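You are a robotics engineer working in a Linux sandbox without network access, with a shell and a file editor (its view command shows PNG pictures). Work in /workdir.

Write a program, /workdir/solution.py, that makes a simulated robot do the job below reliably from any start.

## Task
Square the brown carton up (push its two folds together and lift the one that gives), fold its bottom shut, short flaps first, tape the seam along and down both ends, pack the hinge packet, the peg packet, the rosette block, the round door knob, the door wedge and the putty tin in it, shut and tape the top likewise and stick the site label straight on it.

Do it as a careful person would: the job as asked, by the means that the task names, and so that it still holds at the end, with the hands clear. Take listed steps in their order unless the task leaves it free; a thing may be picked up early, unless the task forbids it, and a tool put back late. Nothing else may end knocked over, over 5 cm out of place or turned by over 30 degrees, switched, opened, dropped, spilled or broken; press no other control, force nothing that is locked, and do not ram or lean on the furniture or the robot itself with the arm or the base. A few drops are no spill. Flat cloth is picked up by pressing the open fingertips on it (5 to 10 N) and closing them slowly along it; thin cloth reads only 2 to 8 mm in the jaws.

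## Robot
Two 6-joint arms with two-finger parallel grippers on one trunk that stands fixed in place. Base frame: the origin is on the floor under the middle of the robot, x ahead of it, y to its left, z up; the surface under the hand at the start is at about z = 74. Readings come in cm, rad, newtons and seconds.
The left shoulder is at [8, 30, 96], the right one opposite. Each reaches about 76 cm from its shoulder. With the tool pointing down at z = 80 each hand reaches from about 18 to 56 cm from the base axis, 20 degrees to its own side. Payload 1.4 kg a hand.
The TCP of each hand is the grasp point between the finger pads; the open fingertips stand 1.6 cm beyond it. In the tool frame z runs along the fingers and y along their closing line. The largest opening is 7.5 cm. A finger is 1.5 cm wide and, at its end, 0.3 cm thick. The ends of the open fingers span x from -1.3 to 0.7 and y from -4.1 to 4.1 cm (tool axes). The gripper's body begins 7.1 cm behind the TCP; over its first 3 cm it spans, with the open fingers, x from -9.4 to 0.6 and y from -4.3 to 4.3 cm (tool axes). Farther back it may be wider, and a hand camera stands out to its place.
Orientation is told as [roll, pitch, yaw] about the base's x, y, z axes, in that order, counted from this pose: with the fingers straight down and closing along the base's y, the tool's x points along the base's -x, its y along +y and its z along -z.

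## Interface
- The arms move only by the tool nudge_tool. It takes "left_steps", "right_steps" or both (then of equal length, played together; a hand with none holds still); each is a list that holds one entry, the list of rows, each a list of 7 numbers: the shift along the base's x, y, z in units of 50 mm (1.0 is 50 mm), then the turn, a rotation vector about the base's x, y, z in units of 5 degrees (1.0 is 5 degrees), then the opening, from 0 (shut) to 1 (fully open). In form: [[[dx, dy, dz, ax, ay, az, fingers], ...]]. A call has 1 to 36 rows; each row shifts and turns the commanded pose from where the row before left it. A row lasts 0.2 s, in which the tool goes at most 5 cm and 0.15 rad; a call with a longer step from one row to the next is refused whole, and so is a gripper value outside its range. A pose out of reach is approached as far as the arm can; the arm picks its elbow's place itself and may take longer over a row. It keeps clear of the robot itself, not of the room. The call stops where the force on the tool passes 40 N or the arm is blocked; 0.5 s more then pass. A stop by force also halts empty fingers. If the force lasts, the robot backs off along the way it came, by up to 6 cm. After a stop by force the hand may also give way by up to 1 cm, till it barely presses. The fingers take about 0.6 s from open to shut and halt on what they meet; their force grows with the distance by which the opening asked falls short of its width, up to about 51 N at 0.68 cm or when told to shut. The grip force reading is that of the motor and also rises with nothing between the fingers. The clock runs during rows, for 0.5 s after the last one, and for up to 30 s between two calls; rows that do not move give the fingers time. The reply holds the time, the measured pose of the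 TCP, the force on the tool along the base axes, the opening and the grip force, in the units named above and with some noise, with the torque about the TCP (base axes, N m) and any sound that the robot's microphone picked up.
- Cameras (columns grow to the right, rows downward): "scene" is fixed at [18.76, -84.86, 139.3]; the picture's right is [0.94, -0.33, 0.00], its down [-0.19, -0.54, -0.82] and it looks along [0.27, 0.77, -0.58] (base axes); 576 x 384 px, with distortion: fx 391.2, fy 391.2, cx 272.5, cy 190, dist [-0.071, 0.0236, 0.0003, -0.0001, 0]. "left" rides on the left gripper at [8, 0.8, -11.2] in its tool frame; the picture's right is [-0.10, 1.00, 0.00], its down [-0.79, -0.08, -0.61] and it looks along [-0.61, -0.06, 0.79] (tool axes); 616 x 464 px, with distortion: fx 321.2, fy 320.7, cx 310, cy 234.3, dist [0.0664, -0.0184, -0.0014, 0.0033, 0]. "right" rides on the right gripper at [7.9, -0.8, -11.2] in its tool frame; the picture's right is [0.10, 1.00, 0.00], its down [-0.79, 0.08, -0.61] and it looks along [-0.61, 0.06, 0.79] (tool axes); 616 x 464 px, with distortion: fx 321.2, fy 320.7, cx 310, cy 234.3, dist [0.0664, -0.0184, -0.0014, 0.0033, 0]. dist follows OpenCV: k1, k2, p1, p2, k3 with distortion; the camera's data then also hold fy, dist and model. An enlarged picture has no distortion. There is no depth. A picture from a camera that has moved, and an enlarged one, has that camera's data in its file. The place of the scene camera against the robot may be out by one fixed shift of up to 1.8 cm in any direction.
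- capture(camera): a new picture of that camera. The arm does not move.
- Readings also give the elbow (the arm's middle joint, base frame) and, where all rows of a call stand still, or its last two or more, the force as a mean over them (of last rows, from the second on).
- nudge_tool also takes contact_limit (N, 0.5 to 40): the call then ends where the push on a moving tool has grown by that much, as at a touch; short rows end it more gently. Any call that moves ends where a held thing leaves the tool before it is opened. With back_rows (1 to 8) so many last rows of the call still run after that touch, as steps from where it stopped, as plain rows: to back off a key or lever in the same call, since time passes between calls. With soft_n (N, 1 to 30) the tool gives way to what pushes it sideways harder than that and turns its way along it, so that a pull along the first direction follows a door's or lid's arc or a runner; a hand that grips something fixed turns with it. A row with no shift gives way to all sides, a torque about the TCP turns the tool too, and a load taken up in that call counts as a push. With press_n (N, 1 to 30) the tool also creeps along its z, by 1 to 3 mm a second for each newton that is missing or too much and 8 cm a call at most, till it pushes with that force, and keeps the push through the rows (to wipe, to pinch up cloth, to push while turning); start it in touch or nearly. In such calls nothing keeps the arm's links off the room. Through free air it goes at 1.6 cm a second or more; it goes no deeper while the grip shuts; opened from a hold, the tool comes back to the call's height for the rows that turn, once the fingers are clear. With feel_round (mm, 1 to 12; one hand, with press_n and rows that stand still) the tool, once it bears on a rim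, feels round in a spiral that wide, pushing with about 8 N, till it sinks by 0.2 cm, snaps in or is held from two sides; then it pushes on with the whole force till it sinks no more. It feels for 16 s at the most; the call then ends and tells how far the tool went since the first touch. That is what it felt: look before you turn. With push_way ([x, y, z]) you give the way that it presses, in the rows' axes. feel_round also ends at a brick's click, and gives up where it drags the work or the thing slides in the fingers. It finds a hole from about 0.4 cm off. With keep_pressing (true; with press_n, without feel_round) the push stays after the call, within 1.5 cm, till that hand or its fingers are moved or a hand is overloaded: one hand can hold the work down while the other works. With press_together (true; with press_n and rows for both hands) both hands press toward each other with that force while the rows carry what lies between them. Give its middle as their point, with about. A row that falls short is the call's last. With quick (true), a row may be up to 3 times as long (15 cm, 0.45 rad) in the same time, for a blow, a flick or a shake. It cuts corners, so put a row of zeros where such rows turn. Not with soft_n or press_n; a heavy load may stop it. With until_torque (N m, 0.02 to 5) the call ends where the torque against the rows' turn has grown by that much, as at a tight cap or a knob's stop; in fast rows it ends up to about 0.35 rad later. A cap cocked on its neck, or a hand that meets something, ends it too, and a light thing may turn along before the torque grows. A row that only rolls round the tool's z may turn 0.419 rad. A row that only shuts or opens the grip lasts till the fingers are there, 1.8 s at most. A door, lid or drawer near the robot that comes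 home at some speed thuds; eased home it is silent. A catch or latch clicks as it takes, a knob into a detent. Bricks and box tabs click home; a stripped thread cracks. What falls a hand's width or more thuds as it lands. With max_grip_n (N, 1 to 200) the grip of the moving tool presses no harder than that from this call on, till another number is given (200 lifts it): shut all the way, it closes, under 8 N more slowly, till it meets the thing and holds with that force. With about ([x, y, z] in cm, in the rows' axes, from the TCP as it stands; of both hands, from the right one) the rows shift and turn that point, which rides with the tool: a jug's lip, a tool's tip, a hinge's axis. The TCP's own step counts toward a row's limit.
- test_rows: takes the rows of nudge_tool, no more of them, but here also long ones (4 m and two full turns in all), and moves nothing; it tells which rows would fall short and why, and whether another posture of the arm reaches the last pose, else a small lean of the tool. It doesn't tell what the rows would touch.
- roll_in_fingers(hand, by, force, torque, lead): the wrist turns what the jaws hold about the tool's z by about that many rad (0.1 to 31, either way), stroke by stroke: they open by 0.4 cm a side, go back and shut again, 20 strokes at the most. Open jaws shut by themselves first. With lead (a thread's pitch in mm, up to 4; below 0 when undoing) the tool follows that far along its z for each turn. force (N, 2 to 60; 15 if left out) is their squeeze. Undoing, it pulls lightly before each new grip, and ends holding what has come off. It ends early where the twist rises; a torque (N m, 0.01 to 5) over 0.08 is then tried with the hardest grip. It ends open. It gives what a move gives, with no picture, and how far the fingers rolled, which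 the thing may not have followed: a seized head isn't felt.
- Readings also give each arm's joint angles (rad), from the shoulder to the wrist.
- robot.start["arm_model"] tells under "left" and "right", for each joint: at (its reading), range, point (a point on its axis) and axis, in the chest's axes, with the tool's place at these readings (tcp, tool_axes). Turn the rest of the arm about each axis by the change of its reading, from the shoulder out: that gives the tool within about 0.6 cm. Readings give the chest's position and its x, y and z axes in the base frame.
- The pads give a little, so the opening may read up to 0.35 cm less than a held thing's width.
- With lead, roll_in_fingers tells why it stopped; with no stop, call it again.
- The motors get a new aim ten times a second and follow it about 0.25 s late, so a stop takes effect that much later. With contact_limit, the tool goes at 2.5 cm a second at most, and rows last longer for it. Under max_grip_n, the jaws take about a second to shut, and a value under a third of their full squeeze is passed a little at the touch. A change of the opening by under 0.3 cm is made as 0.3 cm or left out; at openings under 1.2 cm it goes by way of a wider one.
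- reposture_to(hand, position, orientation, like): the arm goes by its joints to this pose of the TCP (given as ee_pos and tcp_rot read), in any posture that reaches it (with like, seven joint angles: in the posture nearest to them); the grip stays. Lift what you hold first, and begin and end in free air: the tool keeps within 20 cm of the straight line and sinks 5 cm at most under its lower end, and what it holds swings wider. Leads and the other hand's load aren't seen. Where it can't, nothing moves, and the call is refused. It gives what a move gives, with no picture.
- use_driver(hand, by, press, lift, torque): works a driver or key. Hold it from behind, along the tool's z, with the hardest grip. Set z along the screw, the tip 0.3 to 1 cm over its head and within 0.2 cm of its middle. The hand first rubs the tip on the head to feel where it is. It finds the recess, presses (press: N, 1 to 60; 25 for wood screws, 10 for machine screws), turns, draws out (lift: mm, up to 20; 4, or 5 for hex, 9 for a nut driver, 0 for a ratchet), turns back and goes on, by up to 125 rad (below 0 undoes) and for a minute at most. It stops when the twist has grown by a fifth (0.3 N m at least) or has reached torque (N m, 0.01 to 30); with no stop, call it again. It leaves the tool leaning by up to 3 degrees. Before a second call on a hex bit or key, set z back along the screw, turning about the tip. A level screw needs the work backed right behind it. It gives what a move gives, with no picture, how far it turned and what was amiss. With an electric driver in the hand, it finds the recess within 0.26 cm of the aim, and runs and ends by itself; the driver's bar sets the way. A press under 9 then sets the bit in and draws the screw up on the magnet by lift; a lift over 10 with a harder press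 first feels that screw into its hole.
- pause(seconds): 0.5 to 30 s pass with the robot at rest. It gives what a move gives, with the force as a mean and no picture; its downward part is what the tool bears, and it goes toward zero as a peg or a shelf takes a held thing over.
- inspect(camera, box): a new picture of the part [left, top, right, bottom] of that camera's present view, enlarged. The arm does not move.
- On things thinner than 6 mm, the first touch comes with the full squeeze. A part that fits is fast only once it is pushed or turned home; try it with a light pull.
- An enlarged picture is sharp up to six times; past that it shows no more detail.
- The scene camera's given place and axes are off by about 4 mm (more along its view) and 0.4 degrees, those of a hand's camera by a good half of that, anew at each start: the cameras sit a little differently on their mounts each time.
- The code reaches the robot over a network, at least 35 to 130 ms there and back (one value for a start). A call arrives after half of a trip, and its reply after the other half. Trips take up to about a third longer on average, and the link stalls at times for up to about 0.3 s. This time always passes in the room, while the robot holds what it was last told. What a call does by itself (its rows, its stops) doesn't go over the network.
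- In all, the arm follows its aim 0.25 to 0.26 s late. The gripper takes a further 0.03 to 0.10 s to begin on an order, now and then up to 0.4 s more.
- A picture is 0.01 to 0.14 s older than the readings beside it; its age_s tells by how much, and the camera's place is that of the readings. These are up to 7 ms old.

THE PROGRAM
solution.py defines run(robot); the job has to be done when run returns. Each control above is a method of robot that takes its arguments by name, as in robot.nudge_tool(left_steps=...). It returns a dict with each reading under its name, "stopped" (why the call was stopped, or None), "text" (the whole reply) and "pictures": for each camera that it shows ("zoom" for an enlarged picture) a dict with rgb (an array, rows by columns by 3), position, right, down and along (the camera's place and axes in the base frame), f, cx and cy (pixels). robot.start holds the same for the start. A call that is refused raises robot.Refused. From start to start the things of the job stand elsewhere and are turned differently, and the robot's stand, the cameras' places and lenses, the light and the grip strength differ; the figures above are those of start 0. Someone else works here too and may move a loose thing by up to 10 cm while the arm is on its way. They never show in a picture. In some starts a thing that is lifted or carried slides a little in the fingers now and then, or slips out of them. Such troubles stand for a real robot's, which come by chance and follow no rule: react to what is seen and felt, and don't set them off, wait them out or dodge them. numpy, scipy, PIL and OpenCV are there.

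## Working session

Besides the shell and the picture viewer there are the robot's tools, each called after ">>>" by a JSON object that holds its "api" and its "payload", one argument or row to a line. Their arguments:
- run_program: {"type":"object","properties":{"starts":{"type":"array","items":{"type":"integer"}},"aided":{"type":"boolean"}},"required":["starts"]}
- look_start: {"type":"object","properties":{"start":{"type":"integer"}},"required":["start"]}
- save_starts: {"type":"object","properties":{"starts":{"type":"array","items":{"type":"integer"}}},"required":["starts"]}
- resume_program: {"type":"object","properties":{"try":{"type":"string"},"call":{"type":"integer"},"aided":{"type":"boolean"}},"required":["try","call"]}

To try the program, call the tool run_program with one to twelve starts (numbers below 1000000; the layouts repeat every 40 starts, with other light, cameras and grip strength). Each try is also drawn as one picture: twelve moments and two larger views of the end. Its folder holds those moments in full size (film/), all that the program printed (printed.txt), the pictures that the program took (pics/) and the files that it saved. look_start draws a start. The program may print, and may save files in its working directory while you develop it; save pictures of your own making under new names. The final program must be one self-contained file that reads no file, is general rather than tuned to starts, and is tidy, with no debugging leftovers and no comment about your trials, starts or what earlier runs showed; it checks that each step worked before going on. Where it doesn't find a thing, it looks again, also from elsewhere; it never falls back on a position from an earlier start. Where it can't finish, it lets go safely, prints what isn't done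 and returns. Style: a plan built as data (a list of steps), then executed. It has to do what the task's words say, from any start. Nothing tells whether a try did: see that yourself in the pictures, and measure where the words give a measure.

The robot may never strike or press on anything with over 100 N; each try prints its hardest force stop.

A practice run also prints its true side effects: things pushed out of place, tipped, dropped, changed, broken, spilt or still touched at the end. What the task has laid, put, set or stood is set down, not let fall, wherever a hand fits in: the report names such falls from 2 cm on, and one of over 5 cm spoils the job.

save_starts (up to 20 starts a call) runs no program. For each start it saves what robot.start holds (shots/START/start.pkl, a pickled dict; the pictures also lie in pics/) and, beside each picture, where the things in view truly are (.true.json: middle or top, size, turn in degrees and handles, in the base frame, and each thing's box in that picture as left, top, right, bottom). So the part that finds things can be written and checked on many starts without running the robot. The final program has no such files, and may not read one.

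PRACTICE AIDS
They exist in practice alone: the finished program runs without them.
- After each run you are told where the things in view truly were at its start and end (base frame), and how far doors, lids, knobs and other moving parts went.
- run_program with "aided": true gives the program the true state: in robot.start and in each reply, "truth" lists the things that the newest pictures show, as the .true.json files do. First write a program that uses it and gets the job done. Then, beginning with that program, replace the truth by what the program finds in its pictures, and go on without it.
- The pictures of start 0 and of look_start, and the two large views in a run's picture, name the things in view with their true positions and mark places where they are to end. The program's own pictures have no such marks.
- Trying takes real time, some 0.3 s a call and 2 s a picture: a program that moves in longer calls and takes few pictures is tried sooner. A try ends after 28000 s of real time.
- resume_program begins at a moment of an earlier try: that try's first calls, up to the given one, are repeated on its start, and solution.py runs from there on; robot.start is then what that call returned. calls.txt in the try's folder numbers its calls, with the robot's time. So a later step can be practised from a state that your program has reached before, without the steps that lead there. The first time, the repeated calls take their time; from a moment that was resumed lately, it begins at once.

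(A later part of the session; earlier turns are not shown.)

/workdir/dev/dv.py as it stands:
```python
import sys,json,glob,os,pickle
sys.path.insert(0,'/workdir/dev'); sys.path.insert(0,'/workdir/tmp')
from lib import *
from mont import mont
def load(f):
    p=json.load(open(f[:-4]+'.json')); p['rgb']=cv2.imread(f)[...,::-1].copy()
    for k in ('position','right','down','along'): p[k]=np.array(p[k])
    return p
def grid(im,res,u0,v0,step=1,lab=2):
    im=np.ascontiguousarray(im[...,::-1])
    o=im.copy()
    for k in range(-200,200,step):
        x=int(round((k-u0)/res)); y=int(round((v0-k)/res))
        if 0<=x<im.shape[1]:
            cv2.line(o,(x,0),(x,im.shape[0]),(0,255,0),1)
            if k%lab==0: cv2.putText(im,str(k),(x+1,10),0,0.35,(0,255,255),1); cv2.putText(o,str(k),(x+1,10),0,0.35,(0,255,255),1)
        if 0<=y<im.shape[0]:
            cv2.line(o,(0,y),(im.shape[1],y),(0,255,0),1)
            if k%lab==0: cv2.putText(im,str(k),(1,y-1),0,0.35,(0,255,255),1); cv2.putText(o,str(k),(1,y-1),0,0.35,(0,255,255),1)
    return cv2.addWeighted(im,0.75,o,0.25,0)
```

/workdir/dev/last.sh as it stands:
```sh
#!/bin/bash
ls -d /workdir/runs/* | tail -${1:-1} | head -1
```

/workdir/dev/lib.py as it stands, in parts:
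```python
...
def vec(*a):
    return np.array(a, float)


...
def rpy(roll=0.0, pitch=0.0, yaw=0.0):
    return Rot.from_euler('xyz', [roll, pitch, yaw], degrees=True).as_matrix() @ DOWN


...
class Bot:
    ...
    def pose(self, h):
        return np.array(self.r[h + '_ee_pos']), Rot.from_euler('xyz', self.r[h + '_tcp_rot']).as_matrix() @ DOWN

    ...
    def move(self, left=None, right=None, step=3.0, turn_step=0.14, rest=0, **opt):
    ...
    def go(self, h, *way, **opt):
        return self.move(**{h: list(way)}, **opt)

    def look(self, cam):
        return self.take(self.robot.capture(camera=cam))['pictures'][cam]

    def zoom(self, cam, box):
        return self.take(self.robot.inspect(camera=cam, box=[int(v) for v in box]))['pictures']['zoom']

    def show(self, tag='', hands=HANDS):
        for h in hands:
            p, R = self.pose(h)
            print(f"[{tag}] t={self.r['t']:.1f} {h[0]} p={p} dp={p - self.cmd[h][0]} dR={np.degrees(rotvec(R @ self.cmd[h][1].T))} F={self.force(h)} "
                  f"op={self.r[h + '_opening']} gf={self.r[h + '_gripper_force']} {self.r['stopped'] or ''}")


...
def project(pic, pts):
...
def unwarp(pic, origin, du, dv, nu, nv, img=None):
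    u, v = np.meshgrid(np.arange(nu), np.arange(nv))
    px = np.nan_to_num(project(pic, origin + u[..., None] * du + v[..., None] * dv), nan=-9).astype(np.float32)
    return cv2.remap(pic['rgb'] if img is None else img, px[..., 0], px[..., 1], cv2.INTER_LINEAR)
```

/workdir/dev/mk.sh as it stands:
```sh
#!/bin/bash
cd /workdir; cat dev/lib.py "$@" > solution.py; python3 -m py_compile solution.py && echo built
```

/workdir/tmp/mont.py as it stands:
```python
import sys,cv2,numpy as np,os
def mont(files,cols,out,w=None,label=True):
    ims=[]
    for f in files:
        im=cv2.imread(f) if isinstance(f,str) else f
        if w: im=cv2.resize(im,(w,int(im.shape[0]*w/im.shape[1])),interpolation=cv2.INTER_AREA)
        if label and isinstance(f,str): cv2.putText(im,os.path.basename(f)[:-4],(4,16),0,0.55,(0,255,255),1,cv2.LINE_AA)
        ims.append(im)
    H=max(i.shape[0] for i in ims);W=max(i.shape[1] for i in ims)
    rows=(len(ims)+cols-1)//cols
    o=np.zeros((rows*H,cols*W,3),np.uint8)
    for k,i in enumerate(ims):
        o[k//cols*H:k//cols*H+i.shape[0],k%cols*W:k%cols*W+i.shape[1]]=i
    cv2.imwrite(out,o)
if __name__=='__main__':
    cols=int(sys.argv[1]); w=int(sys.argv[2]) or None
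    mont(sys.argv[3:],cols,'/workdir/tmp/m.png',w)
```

View /workdir/tmp/m.png

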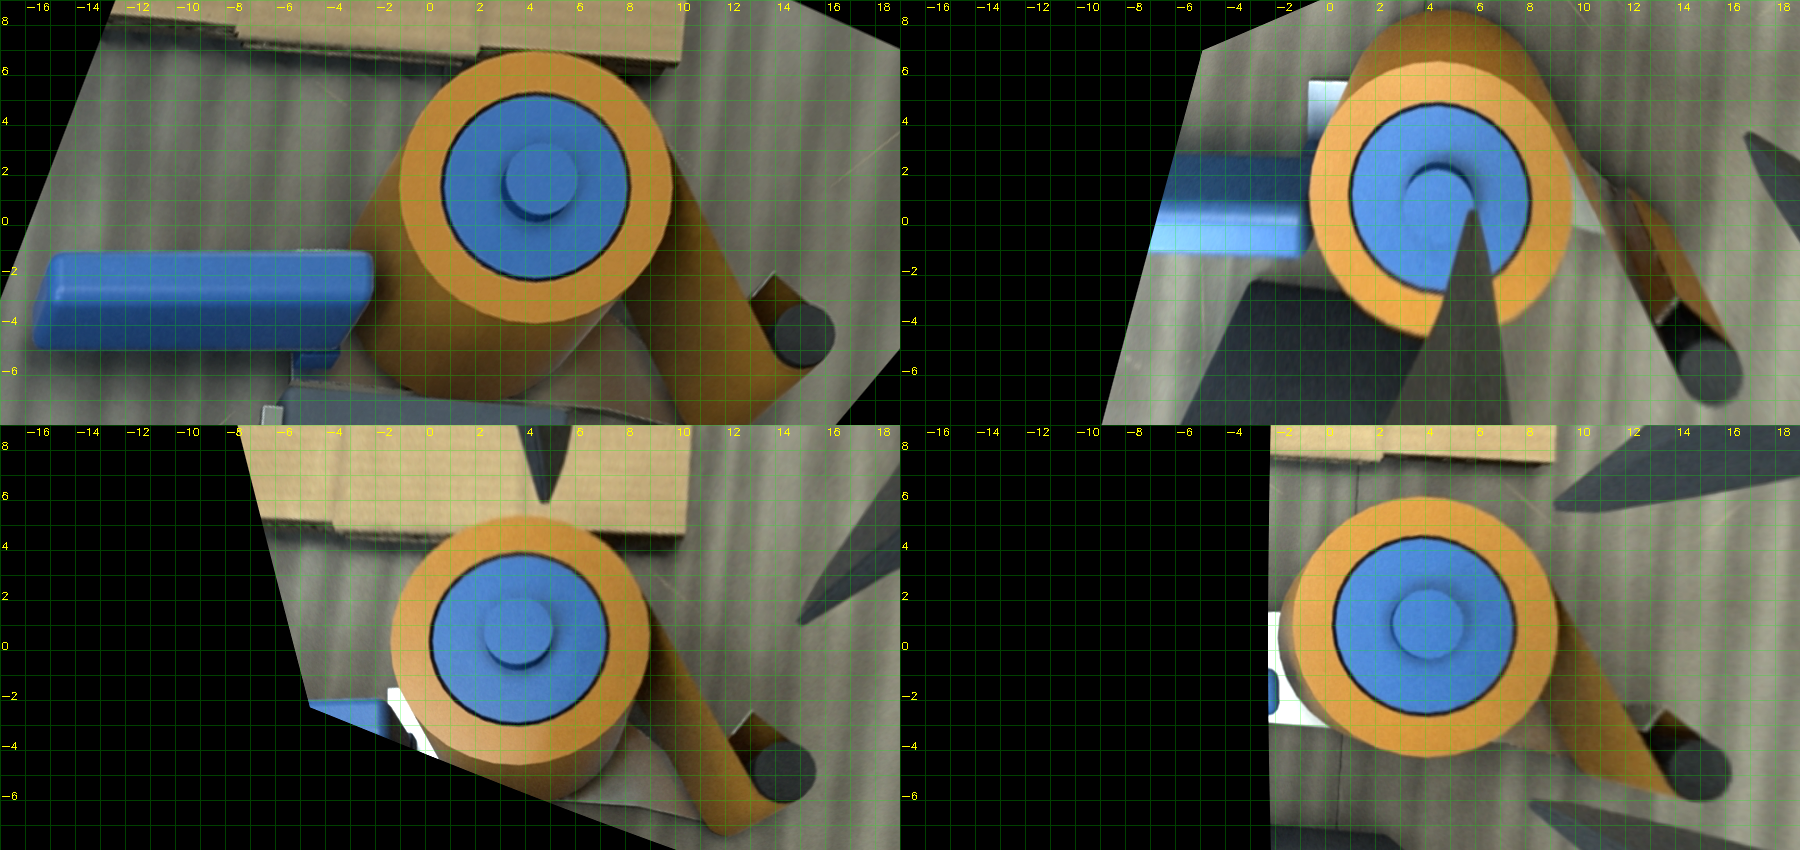

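```bash
cd /workdir
cat >> dev/lib.py <<'E'

def carton_state(b, tag='', cams=('scene',)):
    b.truth = {}
    for c in cams:
        b.look(c)
    T = b.truth
    c = T.get('brown carton')
    s = f"<{tag}> " + (f"c={c['centre']} yaw={c['yaw']} tilt={c['tilt']} sz={c['size']} " if c else '')
    c = T.get('brown carton inside')
    s += f"in={c['top']},{c['yaw']} " if c else ''
    s += ' '.join(''.join(w[0] for w in n.split()[2:]) + f"={t['now']:.0f}" for n, t in sorted(T.items()) if 'now' in t)
    print(s)

E
cat > dev/e2.py <<'E'
def run(robot):
    b=Bot(robot)
    RL=rpy(-35,0,0); RR=rpy(35,0,0)
    def tip(p,R): return vec(*p)-R[:,2]*1.6
    b.move(left=[(tip((43.5,19,80),RL),RL,0)],right=[(tip((42,-27,88),RR),RR,0),(tip((42,-27,80),RR),RR,0)]); b.show('pre')
    for z in (75.5,75,74.5,74,73.5,73):
        b.move(left=[(tip((43.5,18,z),RL),)],right=[(tip((42,-27,z),RR),)],rest=2); b.show(f'z{z}')
    b.look('left'); b.look('right')
    b.move(left=[(tip((43.5,16.3,73.5),RL),)],right=[(tip((42,-24.5,74),RR),)],step=0.5); b.show('touch')
    carton_state(b,'touch')
    for a in (10,20,35,50,70,90,105):
        t=np.radians(a)
        b.move(right=[(tip((42,-8-16*np.cos(t)+0.5*np.sin(t),74+15.5*np.sin(t)),RR),)],step=1.0); b.show(f'a{a}',['right'])
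        carton_state(b,f'a{a}')
    b.move(right=[(tip((42,-16,92),RR),)],step=1.0)
    carton_state(b,'rel')
    robot.pause(seconds=5)
    carton_state(b,'rel5')
E
dev/mk.sh dev/e2.py
```

```text
built
```

>>> {"api": "run_program", "payload": {
  "starts": [0],
  "aided": true
}}

```text
start 0: the program ran to its end; ended at 34 s after 29 calls; force stops 0; side effects: none; picture: runs/007_start0/film.png
truly, at the start (base frame, cm): brown carton middle [43.5, 4.0, 74.2], turned -90.0 degrees; hinge packet middle [35.1, 28.1, 75.4], turned -179.0 degrees; brown carton inside top [39.0, 4.0, 82.8], turned -90.0 degrees; peg packet middle [32.9, 41.0, 75.7], turned -21.0 degrees; rosette block middle [62.6, 12.4, 75.2], turned -23.0 degrees; round door knob middle [46.6, 30.4, 75.9], turned 103.0 degrees; door wedge middle [59.4, 23.2, 75.5], turned -88.0 degrees; putty tin middle [63.4, 35.5, 75.7], turned -34.0 degrees; site label middle [42.0, -50.0, 81.5], turned -90.0 degrees; brown carton back bottom flap middle [34.1, -13.0, 75.2], turned to 0.0 degrees (shut 90.0, open 0.0); brown carton front bottom flap middle [34.1, 4.0, 74.2], turned to 0.0 degrees (shut 90.0, open 0.0); brown carton left bottom flap middle [34.5, 7.5, 74.9], turned to 0.0 degrees (shut 90.0, open 0.0); brown carton right bottom flap middle [34.5, -16.5, 74.5], turned to -0.0 degrees (shut 90.0, open 0.0); brown carton back wall middle [43.5, -13.0, 75.2], turned to 178.0 degrees (shut 90.0, open 0.0); brown carton left wall middle [43.5, 7.5, 74.9], turned to 2.0 degrees (shut 90.0, open 0.0); brown carton right wall middle [43.5, -16.5, 74.5], turned to 2.0 degrees (shut 90.0, open 0.0)
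truly, at the end (base frame, cm): brown carton middle [43.5, 4.0, 74.2], turned -90.0 degrees; hinge packet middle [35.1, 28.1, 75.4], turned -179.0 degrees; brown carton inside top [39.0, 4.0, 82.8], turned -90.0 degrees; peg packet middle [32.9, 41.0, 75.7], turned -21.0 degrees; rosette block middle [62.6, 12.4, 75.2], turned -23.0 degrees; round door knob middle [46.6, 30.4, 75.9], turned 103.0 degrees; door wedge middle [59.4, 23.2, 75.5], turned -88.0 degrees; putty tin middle [63.4, 35.5, 75.7], turned -34.0 degrees; site label middle [42.0, -50.0, 81.5], turned -90.0 degrees; brown carton left wall middle [43.5, 7.5, 74.9], turned to 2.0 degrees (shut 90.0, open 0.0); brown carton left top flap middle [52.5, 7.5, 74.9], turned to 0.0 degrees (shut 90.0, open 0.0); brown carton left bottom flap middle [34.5, 7.5, 74.9], turned to 0.0 degrees (shut 90.0, open 0.0); brown carton front top flap middle [52.9, 4.0, 74.2], turned to 0.0 degrees (shut 90.0, open 0.0); brown carton back wall middle [43.5, -13.0, 75.2], turned to 178.0 degrees (shut 90.0, open 0.0); brown carton right wall middle [43.5, -16.5, 74.5], turned to 2.0 degrees (shut 90.0, open 0.0); brown carton front bottom flap middle [34.1, 4.0, 74.2], turned to 0.0 degrees (shut 90.0, open 0.0)
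truly, parts that move: brown carton back bottom flap turns from 90 (shut) to 0 (open) degrees: 0 at the start, 0 to 0 on the way, 0 at the end; brown carton front bottom flap turns from 90 (shut) to 0 (open) degrees: 0 at the start, 0 to 0 on the way, 0 at the end; brown carton left bottom flap turns from 90 (shut) to 0 (open) degrees: 0 at the start, 0 to 0 on the way, 0 at the end; brown carton right bottom flap turns from 90 (shut) to 0 (open) degrees: -0 at the start, -0 to -0 on the way, -0 at the end; brown carton back wall turns from 90 (shut) to 0 (open) degrees: 178 at the start, 178 to 178 on the way, 178 at the end; brown carton left wall turns from 90 (shut) to 0 (open) degrees: 2 at the start, 2 to 2 on the way, 2 at the end; brown carton right wall turns from 90 (shut) to 0 (open) degrees: 2 at the start, 2 to 2 on the way, 2 at the end; brown carton left top flap turns from 90 (shut) to 0 (open) degrees: 0 at the start, 0 to 0 on the way, 0 at the end
0.0 gf=39.7 
[z73] t=10.8 r p=[ 42.17 -27.32  77.45] dp=[0.17 0.6  3.14] dR=[ 2.82  0.5  -0.81] F=[-3.1 -1.1 10.4] op=0.0 gf=39.7 
[touch] t=12.8 l p=[44.25 18.22 75.4 ] dp=[0.75 1.   0.59] dR=[ 0.92 -1.2   0.81] F=[1.8 4.8 4.5] op=0.0 gf=39.3 
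[touch] t=12.8 r p=[ 42.22 -25.55  77.11] dp=[ 0.22 -0.13  1.8 ] dR=[ 2.88  0.49 -0.93] F=[ 1.9 -4.   9.1] op=0.0 gf=38.6 
<touch> c=[43.5, 4.0, 74.2] yaw=-90.0 tilt=0 sz=[24.0, 10.1, 0.4] in=[39.0, 4.0, 82.8],-90.0 bw=178 lbf=0 ltf=0 lw=2 rbf=-0 rw=2
[a10] t=14.1 r p=[ 42.18 -24.62  77.49] dp=[ 0.18 -0.03 -0.51] dR=[ 1.1   0.23 -0.  ] F=[ 3.2 -1.6 -1.3] op=0.0 gf=39.4 
<a10> c=[43.5, 4.0, 74.2] yaw=-90.0 tilt=0 sz=[24.0, 10.1, 0.4] in=[39.0, 4.0, 82.8],-90.0 bbf=0 bw=178 lbf=0 ltf=0 lw=2 rbf=-0 rw=2
[a20] t=15.4 r p=[ 42.13 -23.88  79.77] dp=[ 0.13 -0.1  -0.84] dR=[ 0.92  0.23 -0.  ] F=[ 2.  -1.5 -1.7] op=0.0 gf=39.1 
<a20> c=[43.5, 4.0, 74.2] yaw=-90.0 tilt=0 sz=[24.0, 10.1, 0.4] in=[39.0, 4.0, 82.8],-90.0 bbf=0 bw=178 lbf=0 ltf=0 lw=2 rbf=-0 rw=2
[a35] t=17.1 r p=[ 41.73 -21.76  83.25] dp=[-0.27 -0.02 -0.95] dR=[0.81 0.92 0.22] F=[ 0.5  0.2 -1.2] op=0.0 gf=39.1 
<a35> c=[43.5, 4.0, 74.2] yaw=-90.0 tilt=0 sz=[24.0, 10.1, 0.4] in=[39.0, 4.0, 82.8],-90.0 bbf=0 bw=178 lbf=0 ltf=0 lw=2 rbf=-0 rw=2
[a50] t=18.8 r p=[ 41.6  -18.9   86.05] dp=[-0.4  -0.08 -1.13] dR=[0.81 1.43 0.28] F=[ 0.4 -0.2 -2.6] op=0.0 gf=39.1 
<a50> c=[43.5, 4.0, 74.2] yaw=-90.0 tilt=0 sz=[24.0, 10.1, 0.4] in=[39.0, 4.0, 82.8],-90.0 bbf=0 bw=178 lbf=0 ltf=0 lw=2 rbf=-0 rw=2
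[a70] t=20.7 r p=[ 41.71 -14.11  88.72] dp=[-0.29 -0.19 -1.16] dR=[0.69 1.61 0.39] F=[ 0.  -0.4 -1.1] op=0.0 gf=39.2 
<a70> c=[43.5, 4.0, 74.2] yaw=-90.0 tilt=0 sz=[24.0, 10.1, 0.4] bbf=0 btf=0 bw=178 lbf=0 ltf=0 lw=2 rbf=-0 rw=2
[a90] t=22.6 r p=[41.22 -8.72 90.04] dp=[-0.78 -0.3  -0.77] dR=[0.17 2.41 0.57] F=[-1.  -0.6 -0.4] op=0.0 gf=39.2 
<a90> c=[43.5, 4.0, 74.2] yaw=-90.0 tilt=0 sz=[24.0, 10.1, 0.4] in=[39.0, 4.0, 82.8],-90.0 bbf=0 bw=178 fbf=0 lbf=0 ltf=0 lw=2 rw=2
[a105] t=24.3 r p=[41.38 -4.64 90.84] dp=[-0.62 -0.35  0.56] dR=[0.58 0.63 0.51] F=[-4.6 -0.4 -0.1] op=0.0 gf=39.2 
<a105> c=[43.5, 4.0, 74.2] yaw=-90.0 tilt=0 sz=[24.0, 10.1, 0.4] in=[39.0, 4.0, 82.8],-90.0 bbf=0 bw=178 fbf=0 lbf=0 ltf=0 lw=2 rw=2
<rel> c=[43.5, 4.0, 74.2] yaw=-90.0 tilt=0 sz=[24.0, 10.1, 0.4] in=[39.0, 4.0, 82.8],-90.0 bw=178 fbf=0 lbf=0 ltf=0 lw=2 rbf=-0 rw=2
<rel5> c=[43.5, 4.0, 74.2] yaw=-90.0 tilt=0 sz=[24.0, 10.1, 0.4] in=[39.0, 4.0, 82.8],-90.0 bw=178 fbf=0 lbf=0 ltf=0 lw=2 rbf=-0 rw=2
```

```bash
cd /workdir; d=$(dev/last.sh); head -24 $d/printed.txt; python3 tmp/mont.py 4 450 $(ls $d/pics/*.png | tail -12)
```

```text
[pre] t=3.4 l p=[43.03 20.05 81.53] dp=[-0.47  0.13  0.22] dR=[ 1.02  0.11 -0.12] F=[-3.1 -0.8  1. ] op=0.0 gf=39.1 
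[pre] t=3.4 r p=[ 41.84 -28.19  82.11] dp=[-0.16 -0.27  0.8 ] dR=[-0.91  1.09 -0.39] F=[-0.1  0.  -0.1] op=0.0 gf=39.3 
[z75.5] t=4.8 l p=[43.99 19.32 77.57] dp=[0.49 0.4  0.76] dR=[ 0.8  -1.32  0.12] F=[0.8 0.1 0.4] op=0.0 gf=39.0 
[z75.5] t=4.8 r p=[ 42.13 -28.11  78.02] dp=[ 0.13 -0.19  1.21] dR=[-0.22  0.52 -0.51] F=[ 0.5 -1.1  2.6] op=0.0 gf=39.2 
[z75] t=6.0 l p=[44.1  19.32 77.18] dp=[0.6  0.4  0.87] dR=[ 0.8  -1.49  0.12] F=[0.2 0.4 2.2] op=0.0 gf=39.3 
[z75] t=6.0 r p=[ 42.11 -27.96  77.92] dp=[ 0.11 -0.04  1.61] dR=[ 0.41  0.51 -0.57] F=[-1.1  0.3  4.2] op=0.0 gf=40.1 
[z74.5] t=7.2 l p=[44.13 19.29 76.71] dp=[0.63 0.37 0.9 ] dR=[ 0.8  -1.49  0.12] F=[0.1 0.7 1.5] op=0.0 gf=39.6 
[z74.5] t=7.2 r p=[ 42.14 -27.63  77.7 ] dp=[0.14 0.29 1.89] dR=[ 1.62  0.51 -0.69] F=[-1.8  0.9  5.1] op=0.0 gf=39.6 
[z74] t=8.4 l p=[44.1  19.3  76.19] dp=[0.6  0.38 0.88] dR=[ 0.8  -1.37  0.12] F=[-0.4  0.2  1.2] op=0.0 gf=39.6 
[z74] t=8.4 r p=[ 42.17 -27.47  77.51] dp=[0.17 0.45 2.2 ] dR=[ 2.07  0.39 -0.69] F=[-2.7  0.3  8. ] op=0.0 gf=39.6 
[z73.5] t=9.6 l p=[44.12 19.29 75.62] dp=[0.62 0.37 0.81] dR=[ 0.8  -1.37  0.12] F=[0.6 0.5 0.9] op=0.0 gf=39.0 
[z73.5] t=9.6 r p=[ 42.17 -27.45  77.47] dp=[0.17 0.47 2.66] dR=[ 2.07  0.39 -0.69] F=[-2.3 -0.3  9.4] op=0.0 gf=39.0 
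[z73] t=10.8 l p=[44.13 19.28 75.33] dp=[0.63 0.36 1.02] dR=[ 0.68 -1.49  0.12] F=[-1.7  1.6  3.7] op=0.0 gf=39.7 
[z73] t=10.8 r p=[ 42.17 -27.32  77.45] dp=[0.17 0.6  3.14] dR=[ 2.82  0.5  -0.81] F=[-3.1 -1.1 10.4] op=0.0 gf=39.7 
[touch] t=12.8 l p=[44.25 18.22 75.4 ] dp=[0.75 1.   0.59] dR=[ 0.92 -1.2   0.81] F=[1.8 4.8 4.5] op=0.0 gf=39.3 
[touch] t=12.8 r p=[ 42.22 -25.55  77.11] dp=[ 0.22 -0.13  1.8 ] dR=[ 2.88  0.49 -0.93] F=[ 1.9 -4.   9.1] op=0.0 gf=38.6 
<touch> c=[43.5, 4.0, 74.2] yaw=-90.0 tilt=0 sz=[24.0, 10.1, 0.4] in=[39.0, 4.0, 82.8],-90.0 bw=178 lbf=0 ltf=0 lw=2 rbf=-0 rw=2
[a10] t=14.1 r p=[ 42.18 -24.62  77.49] dp=[ 0.18 -0.03 -0.51] dR=[ 1.1   0.23 -0.  ] F=[ 3.2 -1.6 -1.3] op=0.0 gf=39.4 
<a10> c=[43.5, 4.0, 74.2] yaw=-90.0 tilt=0 sz=[24.0, 10.1, 0.4] in=[39.0, 4.0, 82.8],-90.0 bbf=0 bw=178 lbf=0 ltf=0 lw=2 rbf=-0 rw=2
[a20] t=15.4 r p=[ 42.13 -23.88  79.77] dp=[ 0.13 -0.1  -0.84] dR=[ 0.92  0.23 -0.  ] F=[ 2.  -1.5 -1.7] op=0.0 gf=39.1 
<a20> c=[43.5, 4.0, 74.2] yaw=-90.0 tilt=0 sz=[24.0, 10.1, 0.4] in=[39.0, 4.0, 82.8],-90.0 bbf=0 bw=178 lbf=0 ltf=0 lw=2 rbf=-0 rw=2
[a35] t=17.1 r p=[ 41.73 -21.76  83.25] dp=[-0.27 -0.02 -0.95] dR=[0.81 0.92 0.22] F=[ 0.5  0.2 -1.2] op=0.0 gf=39.1 
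<a35> c=[43.5, 4.0, 74.2] yaw=-90.0 tilt=0 sz=[24.0, 10.1, 0.4] in=[39.0, 4.0, 82.8],-90.0 bbf=0 bw=178 lbf=0 ltf=0 lw=2 rbf=-0 rw=2
[a50] t=18.8 r p=[ 41.6  -18.9   86.05] dp=[-0.4  -0.08 -1.13] dR=[0.81 1.43 0.28] F=[ 0.4 -0.2 -2.6] op=0.0 gf=39.1 
```

View /workdir/tmp/m.png

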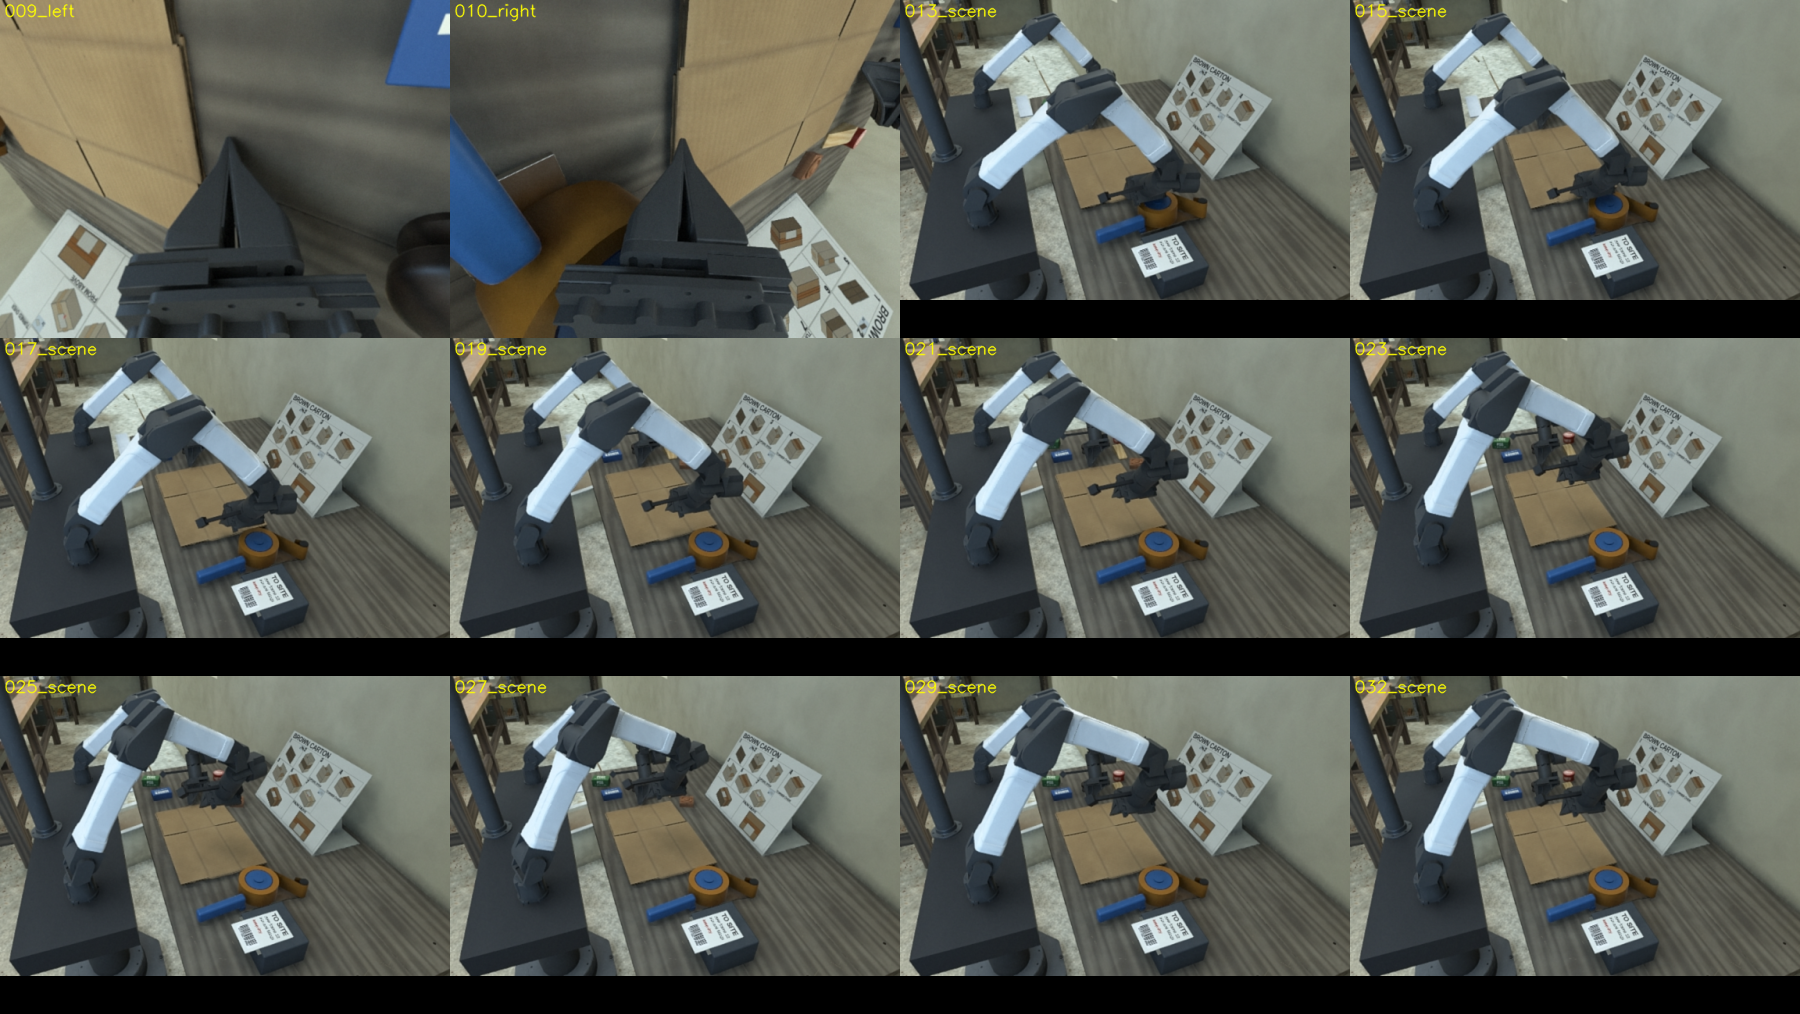

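```bash
cd /workdir; cat > dev/e1.py <<'E'
import pickle
def run(robot):
    b=Bot(robot)
    sc=robot.start['pictures']['scene']
    out=[]
    for g in (0,1):
      for R in (rpy(0,0,-20),rpy(-30,0,-20),rpy(0,0,70),rpy(0,-40,-70)):
        b.go('right',(vec(38,-30,92),R,g)); b.show('',['right'])
        p,Rm=b.pose('right')
        c=project(sc,p+Rm@vec(-2,0,-11))
        pic=b.zoom('scene',[c[0]-120,max(0,c[1]-80),c[0]+120,max(0,c[1]-80)+160])
        out.append((p,Rm,pic))
      out.append((p,Rm,b.look('right')))
    pickle.dump(out,open('g.pkl','wb'))
E
dev/mk.sh dev/e1.py
```

```text
built
```

>>> {"api": "run_program", "payload": {
  "starts": [0]
}}

```text
start 0: the program ran to its end; ended at 23 s after 18 calls; force stops 0; side effects: none; picture: runs/008_start0/film.png
truly, at the start (base frame, cm): brown carton middle [43.5, 4.0, 74.2], turned -90.0 degrees; hinge packet middle [35.1, 28.1, 75.4], turned -179.0 degrees; brown carton inside top [39.0, 4.0, 82.8], turned -90.0 degrees; peg packet middle [32.9, 41.0, 75.7], turned -21.0 degrees; rosette block middle [62.6, 12.4, 75.2], turned -23.0 degrees; round door knob middle [46.6, 30.4, 75.9], turned 103.0 degrees; door wedge middle [59.4, 23.2, 75.5], turned -88.0 degrees; putty tin middle [63.4, 35.5, 75.7], turned -34.0 degrees; site label middle [42.0, -50.0, 81.5], turned -90.0 degrees; brown carton back bottom flap middle [34.1, -13.0, 75.2], turned to 0.0 degrees (shut 90.0, open 0.0); brown carton front bottom flap middle [34.1, 4.0, 74.2], turned to 0.0 degrees (shut 90.0, open 0.0); brown carton left bottom flap middle [34.5, 7.5, 74.9], turned to 0.0 degrees (shut 90.0, open 0.0); brown carton right bottom flap middle [34.5, -16.5, 74.5], turned to -0.0 degrees (shut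 90.0, open 0.0); brown carton back wall middle [43.5, -13.0, 75.2], turned to 178.0 degrees (shut 90.0, open 0.0); brown carton left wall middle [43.5, 7.5, 74.9], turned to 2.0 degrees (shut 90.0, open 0.0); brown carton right wall middle [43.5, -16.5, 74.5], turned to 2.0 degrees (shut 90.0, open 0.0)
truly, at the end (base frame, cm): brown carton middle [43.5, 4.0, 74.2], turned -90.0 degrees; hinge packet middle [35.1, 28.1, 75.4], turned -179.0 degrees; brown carton inside top [39.0, 4.0, 82.8], turned -90.0 degrees; peg packet middle [32.9, 41.0, 75.7], turned -21.0 degrees; rosette block middle [62.6, 12.4, 75.2], turned -23.0 degrees; round door knob middle [46.6, 30.4, 75.9], turned 103.0 degrees; door wedge middle [59.4, 23.2, 75.5], turned -88.0 degrees; putty tin middle [63.4, 35.5, 75.7], turned -34.0 degrees; site label middle [42.0, -50.0, 81.5], turned -90.0 degrees; blue tape gun middle [45.9, -35.3, 76.9], turned 5.0 degrees; brown carton right bottom flap middle [34.5, -16.5, 74.5], turned to -0.0 degrees (shut 90.0, open 0.0); brown carton right wall middle [43.5, -16.5, 74.5], turned to 2.0 degrees (shut 90.0, open 0.0); brown carton back bottom flap middle [34.1, -13.0, 75.2], turned to 0.0 degrees (shut 90.0, open 0.0); brown carton back wall middle [43.5, -13.0, 75.2], turned to 178.0 degrees (shut 90.0, open 0.0); label feeder middle [44.6, -50.0, 77.7], turned -90.0 degrees; brown carton right top flap middle [52.5, -16.5, 74.5], turned to -0.0 degrees (shut 90.0, open 0.0)
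truly, parts that move: brown carton back bottom flap turns from 90 (shut) to 0 (open) degrees: 0 at the start, 0 to 0 on the way, 0 at the end; brown carton front bottom flap turns from 90 (shut) to 0 (open) degrees: 0 at the start, 0 to 0 on the way, 0 at the end; brown carton left bottom flap turns from 90 (shut) to 0 (open) degrees: 0 at the start, 0 to 0 on the way, 0 at the end; brown carton right bottom flap turns from 90 (shut) to 0 (open) degrees: -0 at the start, -0 to -0 on the way, -0 at the end; brown carton back wall turns from 90 (shut) to 0 (open) degrees: 178 at the start, 178 to 178 on the way, 178 at the end; brown carton left wall turns from 90 (shut) to 0 (open) degrees: 2 at the start, 2 to 2 on the way, 2 at the end; brown carton right wall turns from 90 (shut) to 0 (open) degrees: 2 at the start, 2 to 2 on the way, 2 at the end; brown carton back top flap turns from 90 (shut) to 0 (open) degrees: 0 at the start, 0 to 0 on the way, 0 at the end
[] t=2.8 r p=[ 37.06 -29.94  92.18] dp=[-0.94  0.06  0.18] dR=[-0.46  0.72 -0.91] F=[-2.7 -0.9 -0.5] op=0.0 gf=39.2 
[] t=4.3 r p=[ 38.11 -29.46  91.75] dp=[ 0.11  0.54 -0.25] dR=[ 3.06 -0.91  0.8 ] F=[-4.3 -0.9 -0.4] op=0.0 gf=39.2 
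[] t=7.3 r p=[ 38.26 -30.05  91.82] dp=[ 0.26 -0.05 -0.18] dR=[-1.26 -0.24 -2.79] F=[ 2.7  0.  -1.4] op=0.0 gf=38.8 
[] t=11.7 r p=[ 37.71 -29.87  91.93] dp=[-0.29  0.13 -0.07] dR=[0.79 0.53 1.29] F=[-3.5 -2.1 -0.5] op=0.0 gf=40.0 
[] t=14.2 r p=[ 38.32 -30.11  92.01] dp=[ 0.32 -0.11  0.01] dR=[-1.78 -1.89 -2.31] F=[-3.1  0.7 -1.1] op=7.5 gf=0.2 
[] t=15.7 r p=[ 38.09 -29.41  91.8 ] dp=[ 0.09  0.59 -0.2 ] dR=[ 3.06 -0.91  0.69] F=[-4.  -0.4 -0.8] op=7.5 gf=0.0 
[] t=18.8 r p=[ 38.28 -30.02  91.83] dp=[ 0.28 -0.02 -0.17] dR=[-1.37 -0.2  -2.78] F=[2.  1.4 0.4] op=7.5 gf=0.1 
[] t=23.0 r p=[ 37.77 -29.82  91.86] dp=[-0.23  0.18 -0.14] dR=[1.03 1.17 2.5 ] F=[-2.6 -1.5 -0.3] op=7.5 gf=0.1
```

```bash
cd /workdir; d=$(dev/last.sh); python3 - <<E
import sys; sys.path.insert(0,'/workdir/dev')
from dv import *
o=pickle.load(open('$d/g.pkl','rb'))
res=0.06; ims=[]
for k,ax in ((0,0),(1,0),(2,1),(6,0),(7,1),(3,1)):
    p,R,pic=o[k]
    U=R[:,ax]; V=-R[:,2]
    im=unwarp(pic,p-17*U+29*V,U*res,-V*res,int(32/res),int(33/res))
    ims.append(grid(cv2.convertScaleAbs(im,alpha=2.0),res,-17,29,2,2))
mont(ims,3,'/workdir/tmp/m.png')
E
```

```text
(no output)
```

View /workdir/tmp/m.png

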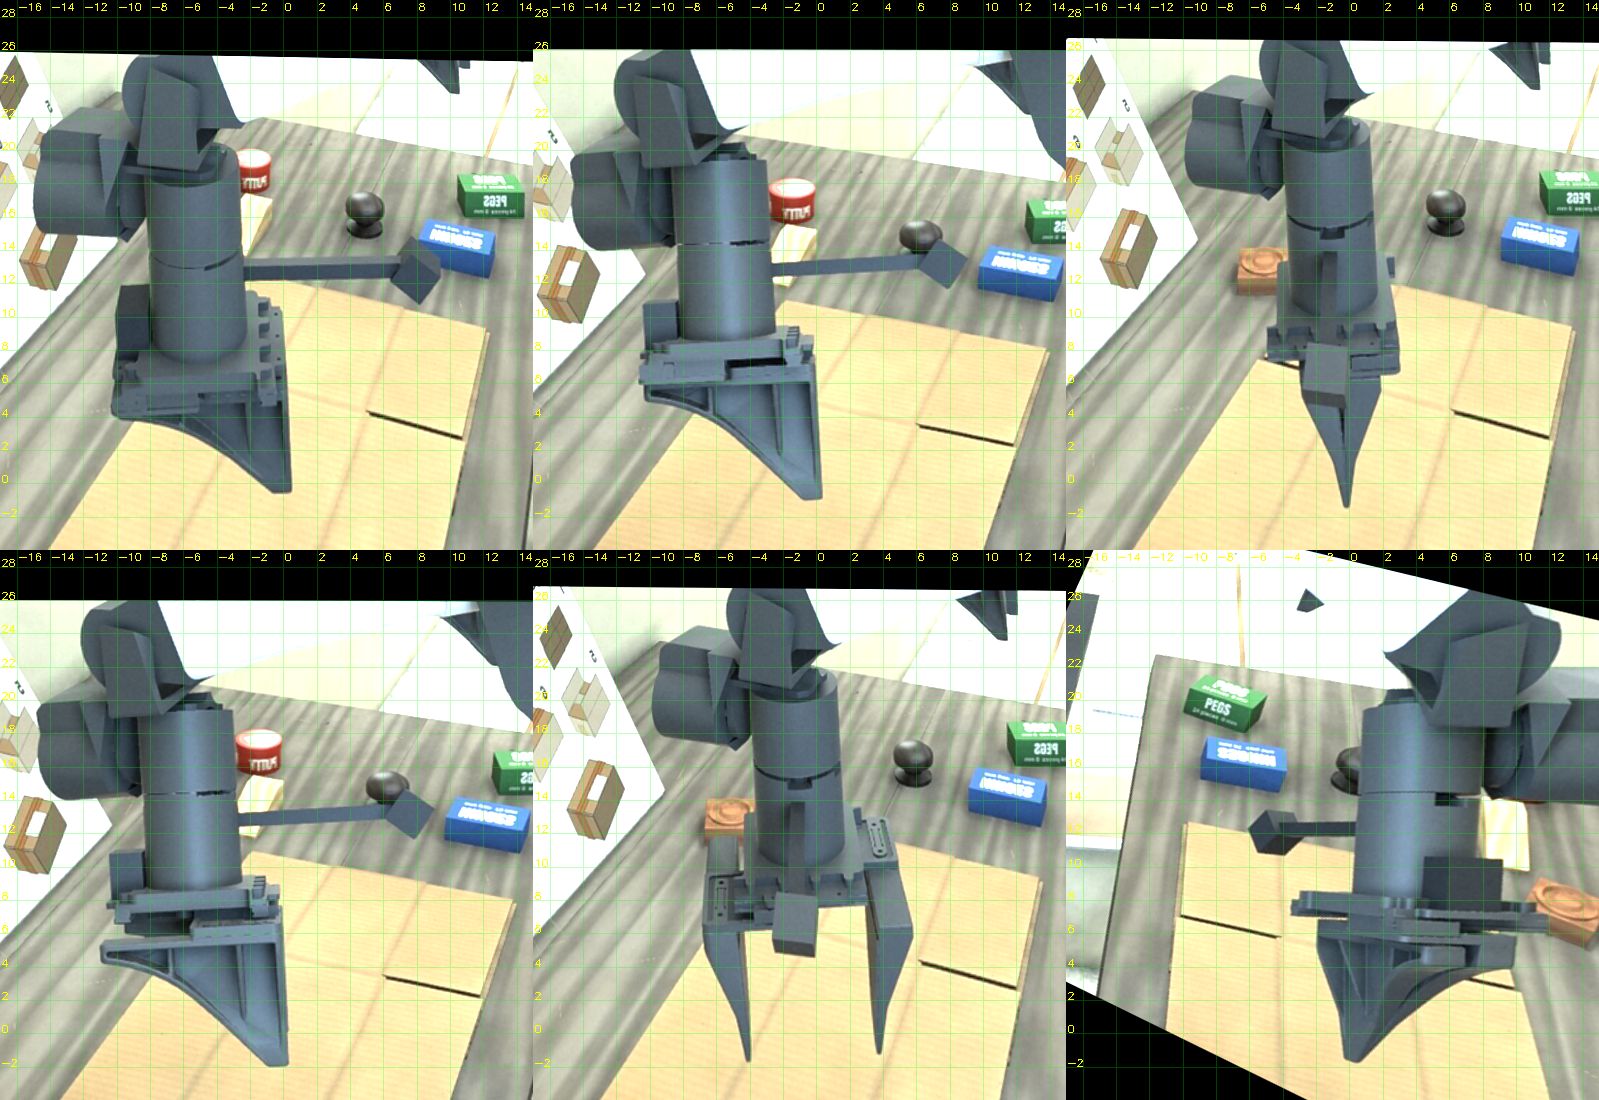

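```bash
cd /workdir
cat > dev/e2.py <<'E'
def run(robot):
    b=Bot(robot)
    RL=rpy(-30,-15,0); RR=rpy(20,-25,0)
    def tip(p,R): return vec(*p)-R[:,2]*1.6
    b.move(left=[(tip((42,19,80),RL),RL,0)],right=[(tip((41,-27,88),RR),RR,0),(tip((41,-27,80),RR),RR,0)])
    b.move(left=[(tip((42,18,73),RL),)],right=[(tip((41,-27,73),RR),)],step=1,rest=2); b.show('down')
    b.move(left=[(tip((42,15.5,73.2),RL),)],right=[(tip((41,-24,73.7),RR),)],step=0.5); b.show('touch')
    b.look('left'); b.look('right')
    carton_state(b,'touch')
    for a in (10,20,35,50,70,90,105):
        t=np.radians(a)
        b.move(right=[(tip((41,-8-15.5*np.cos(t)+0.5*np.sin(t),73.5+15.5*np.sin(t)),RR),)],step=1.0); b.show(f'a{a}',['right'])
        carton_state(b,f'a{a}')
    b.move(right=[(tip((41,-16,92),RR),)],step=1.0)
    carton_state(b,'rel')
    robot.pause(seconds=5)
    carton_state(b,'rel5')
E
dev/mk.sh dev/e2.py
```

```text
built
```

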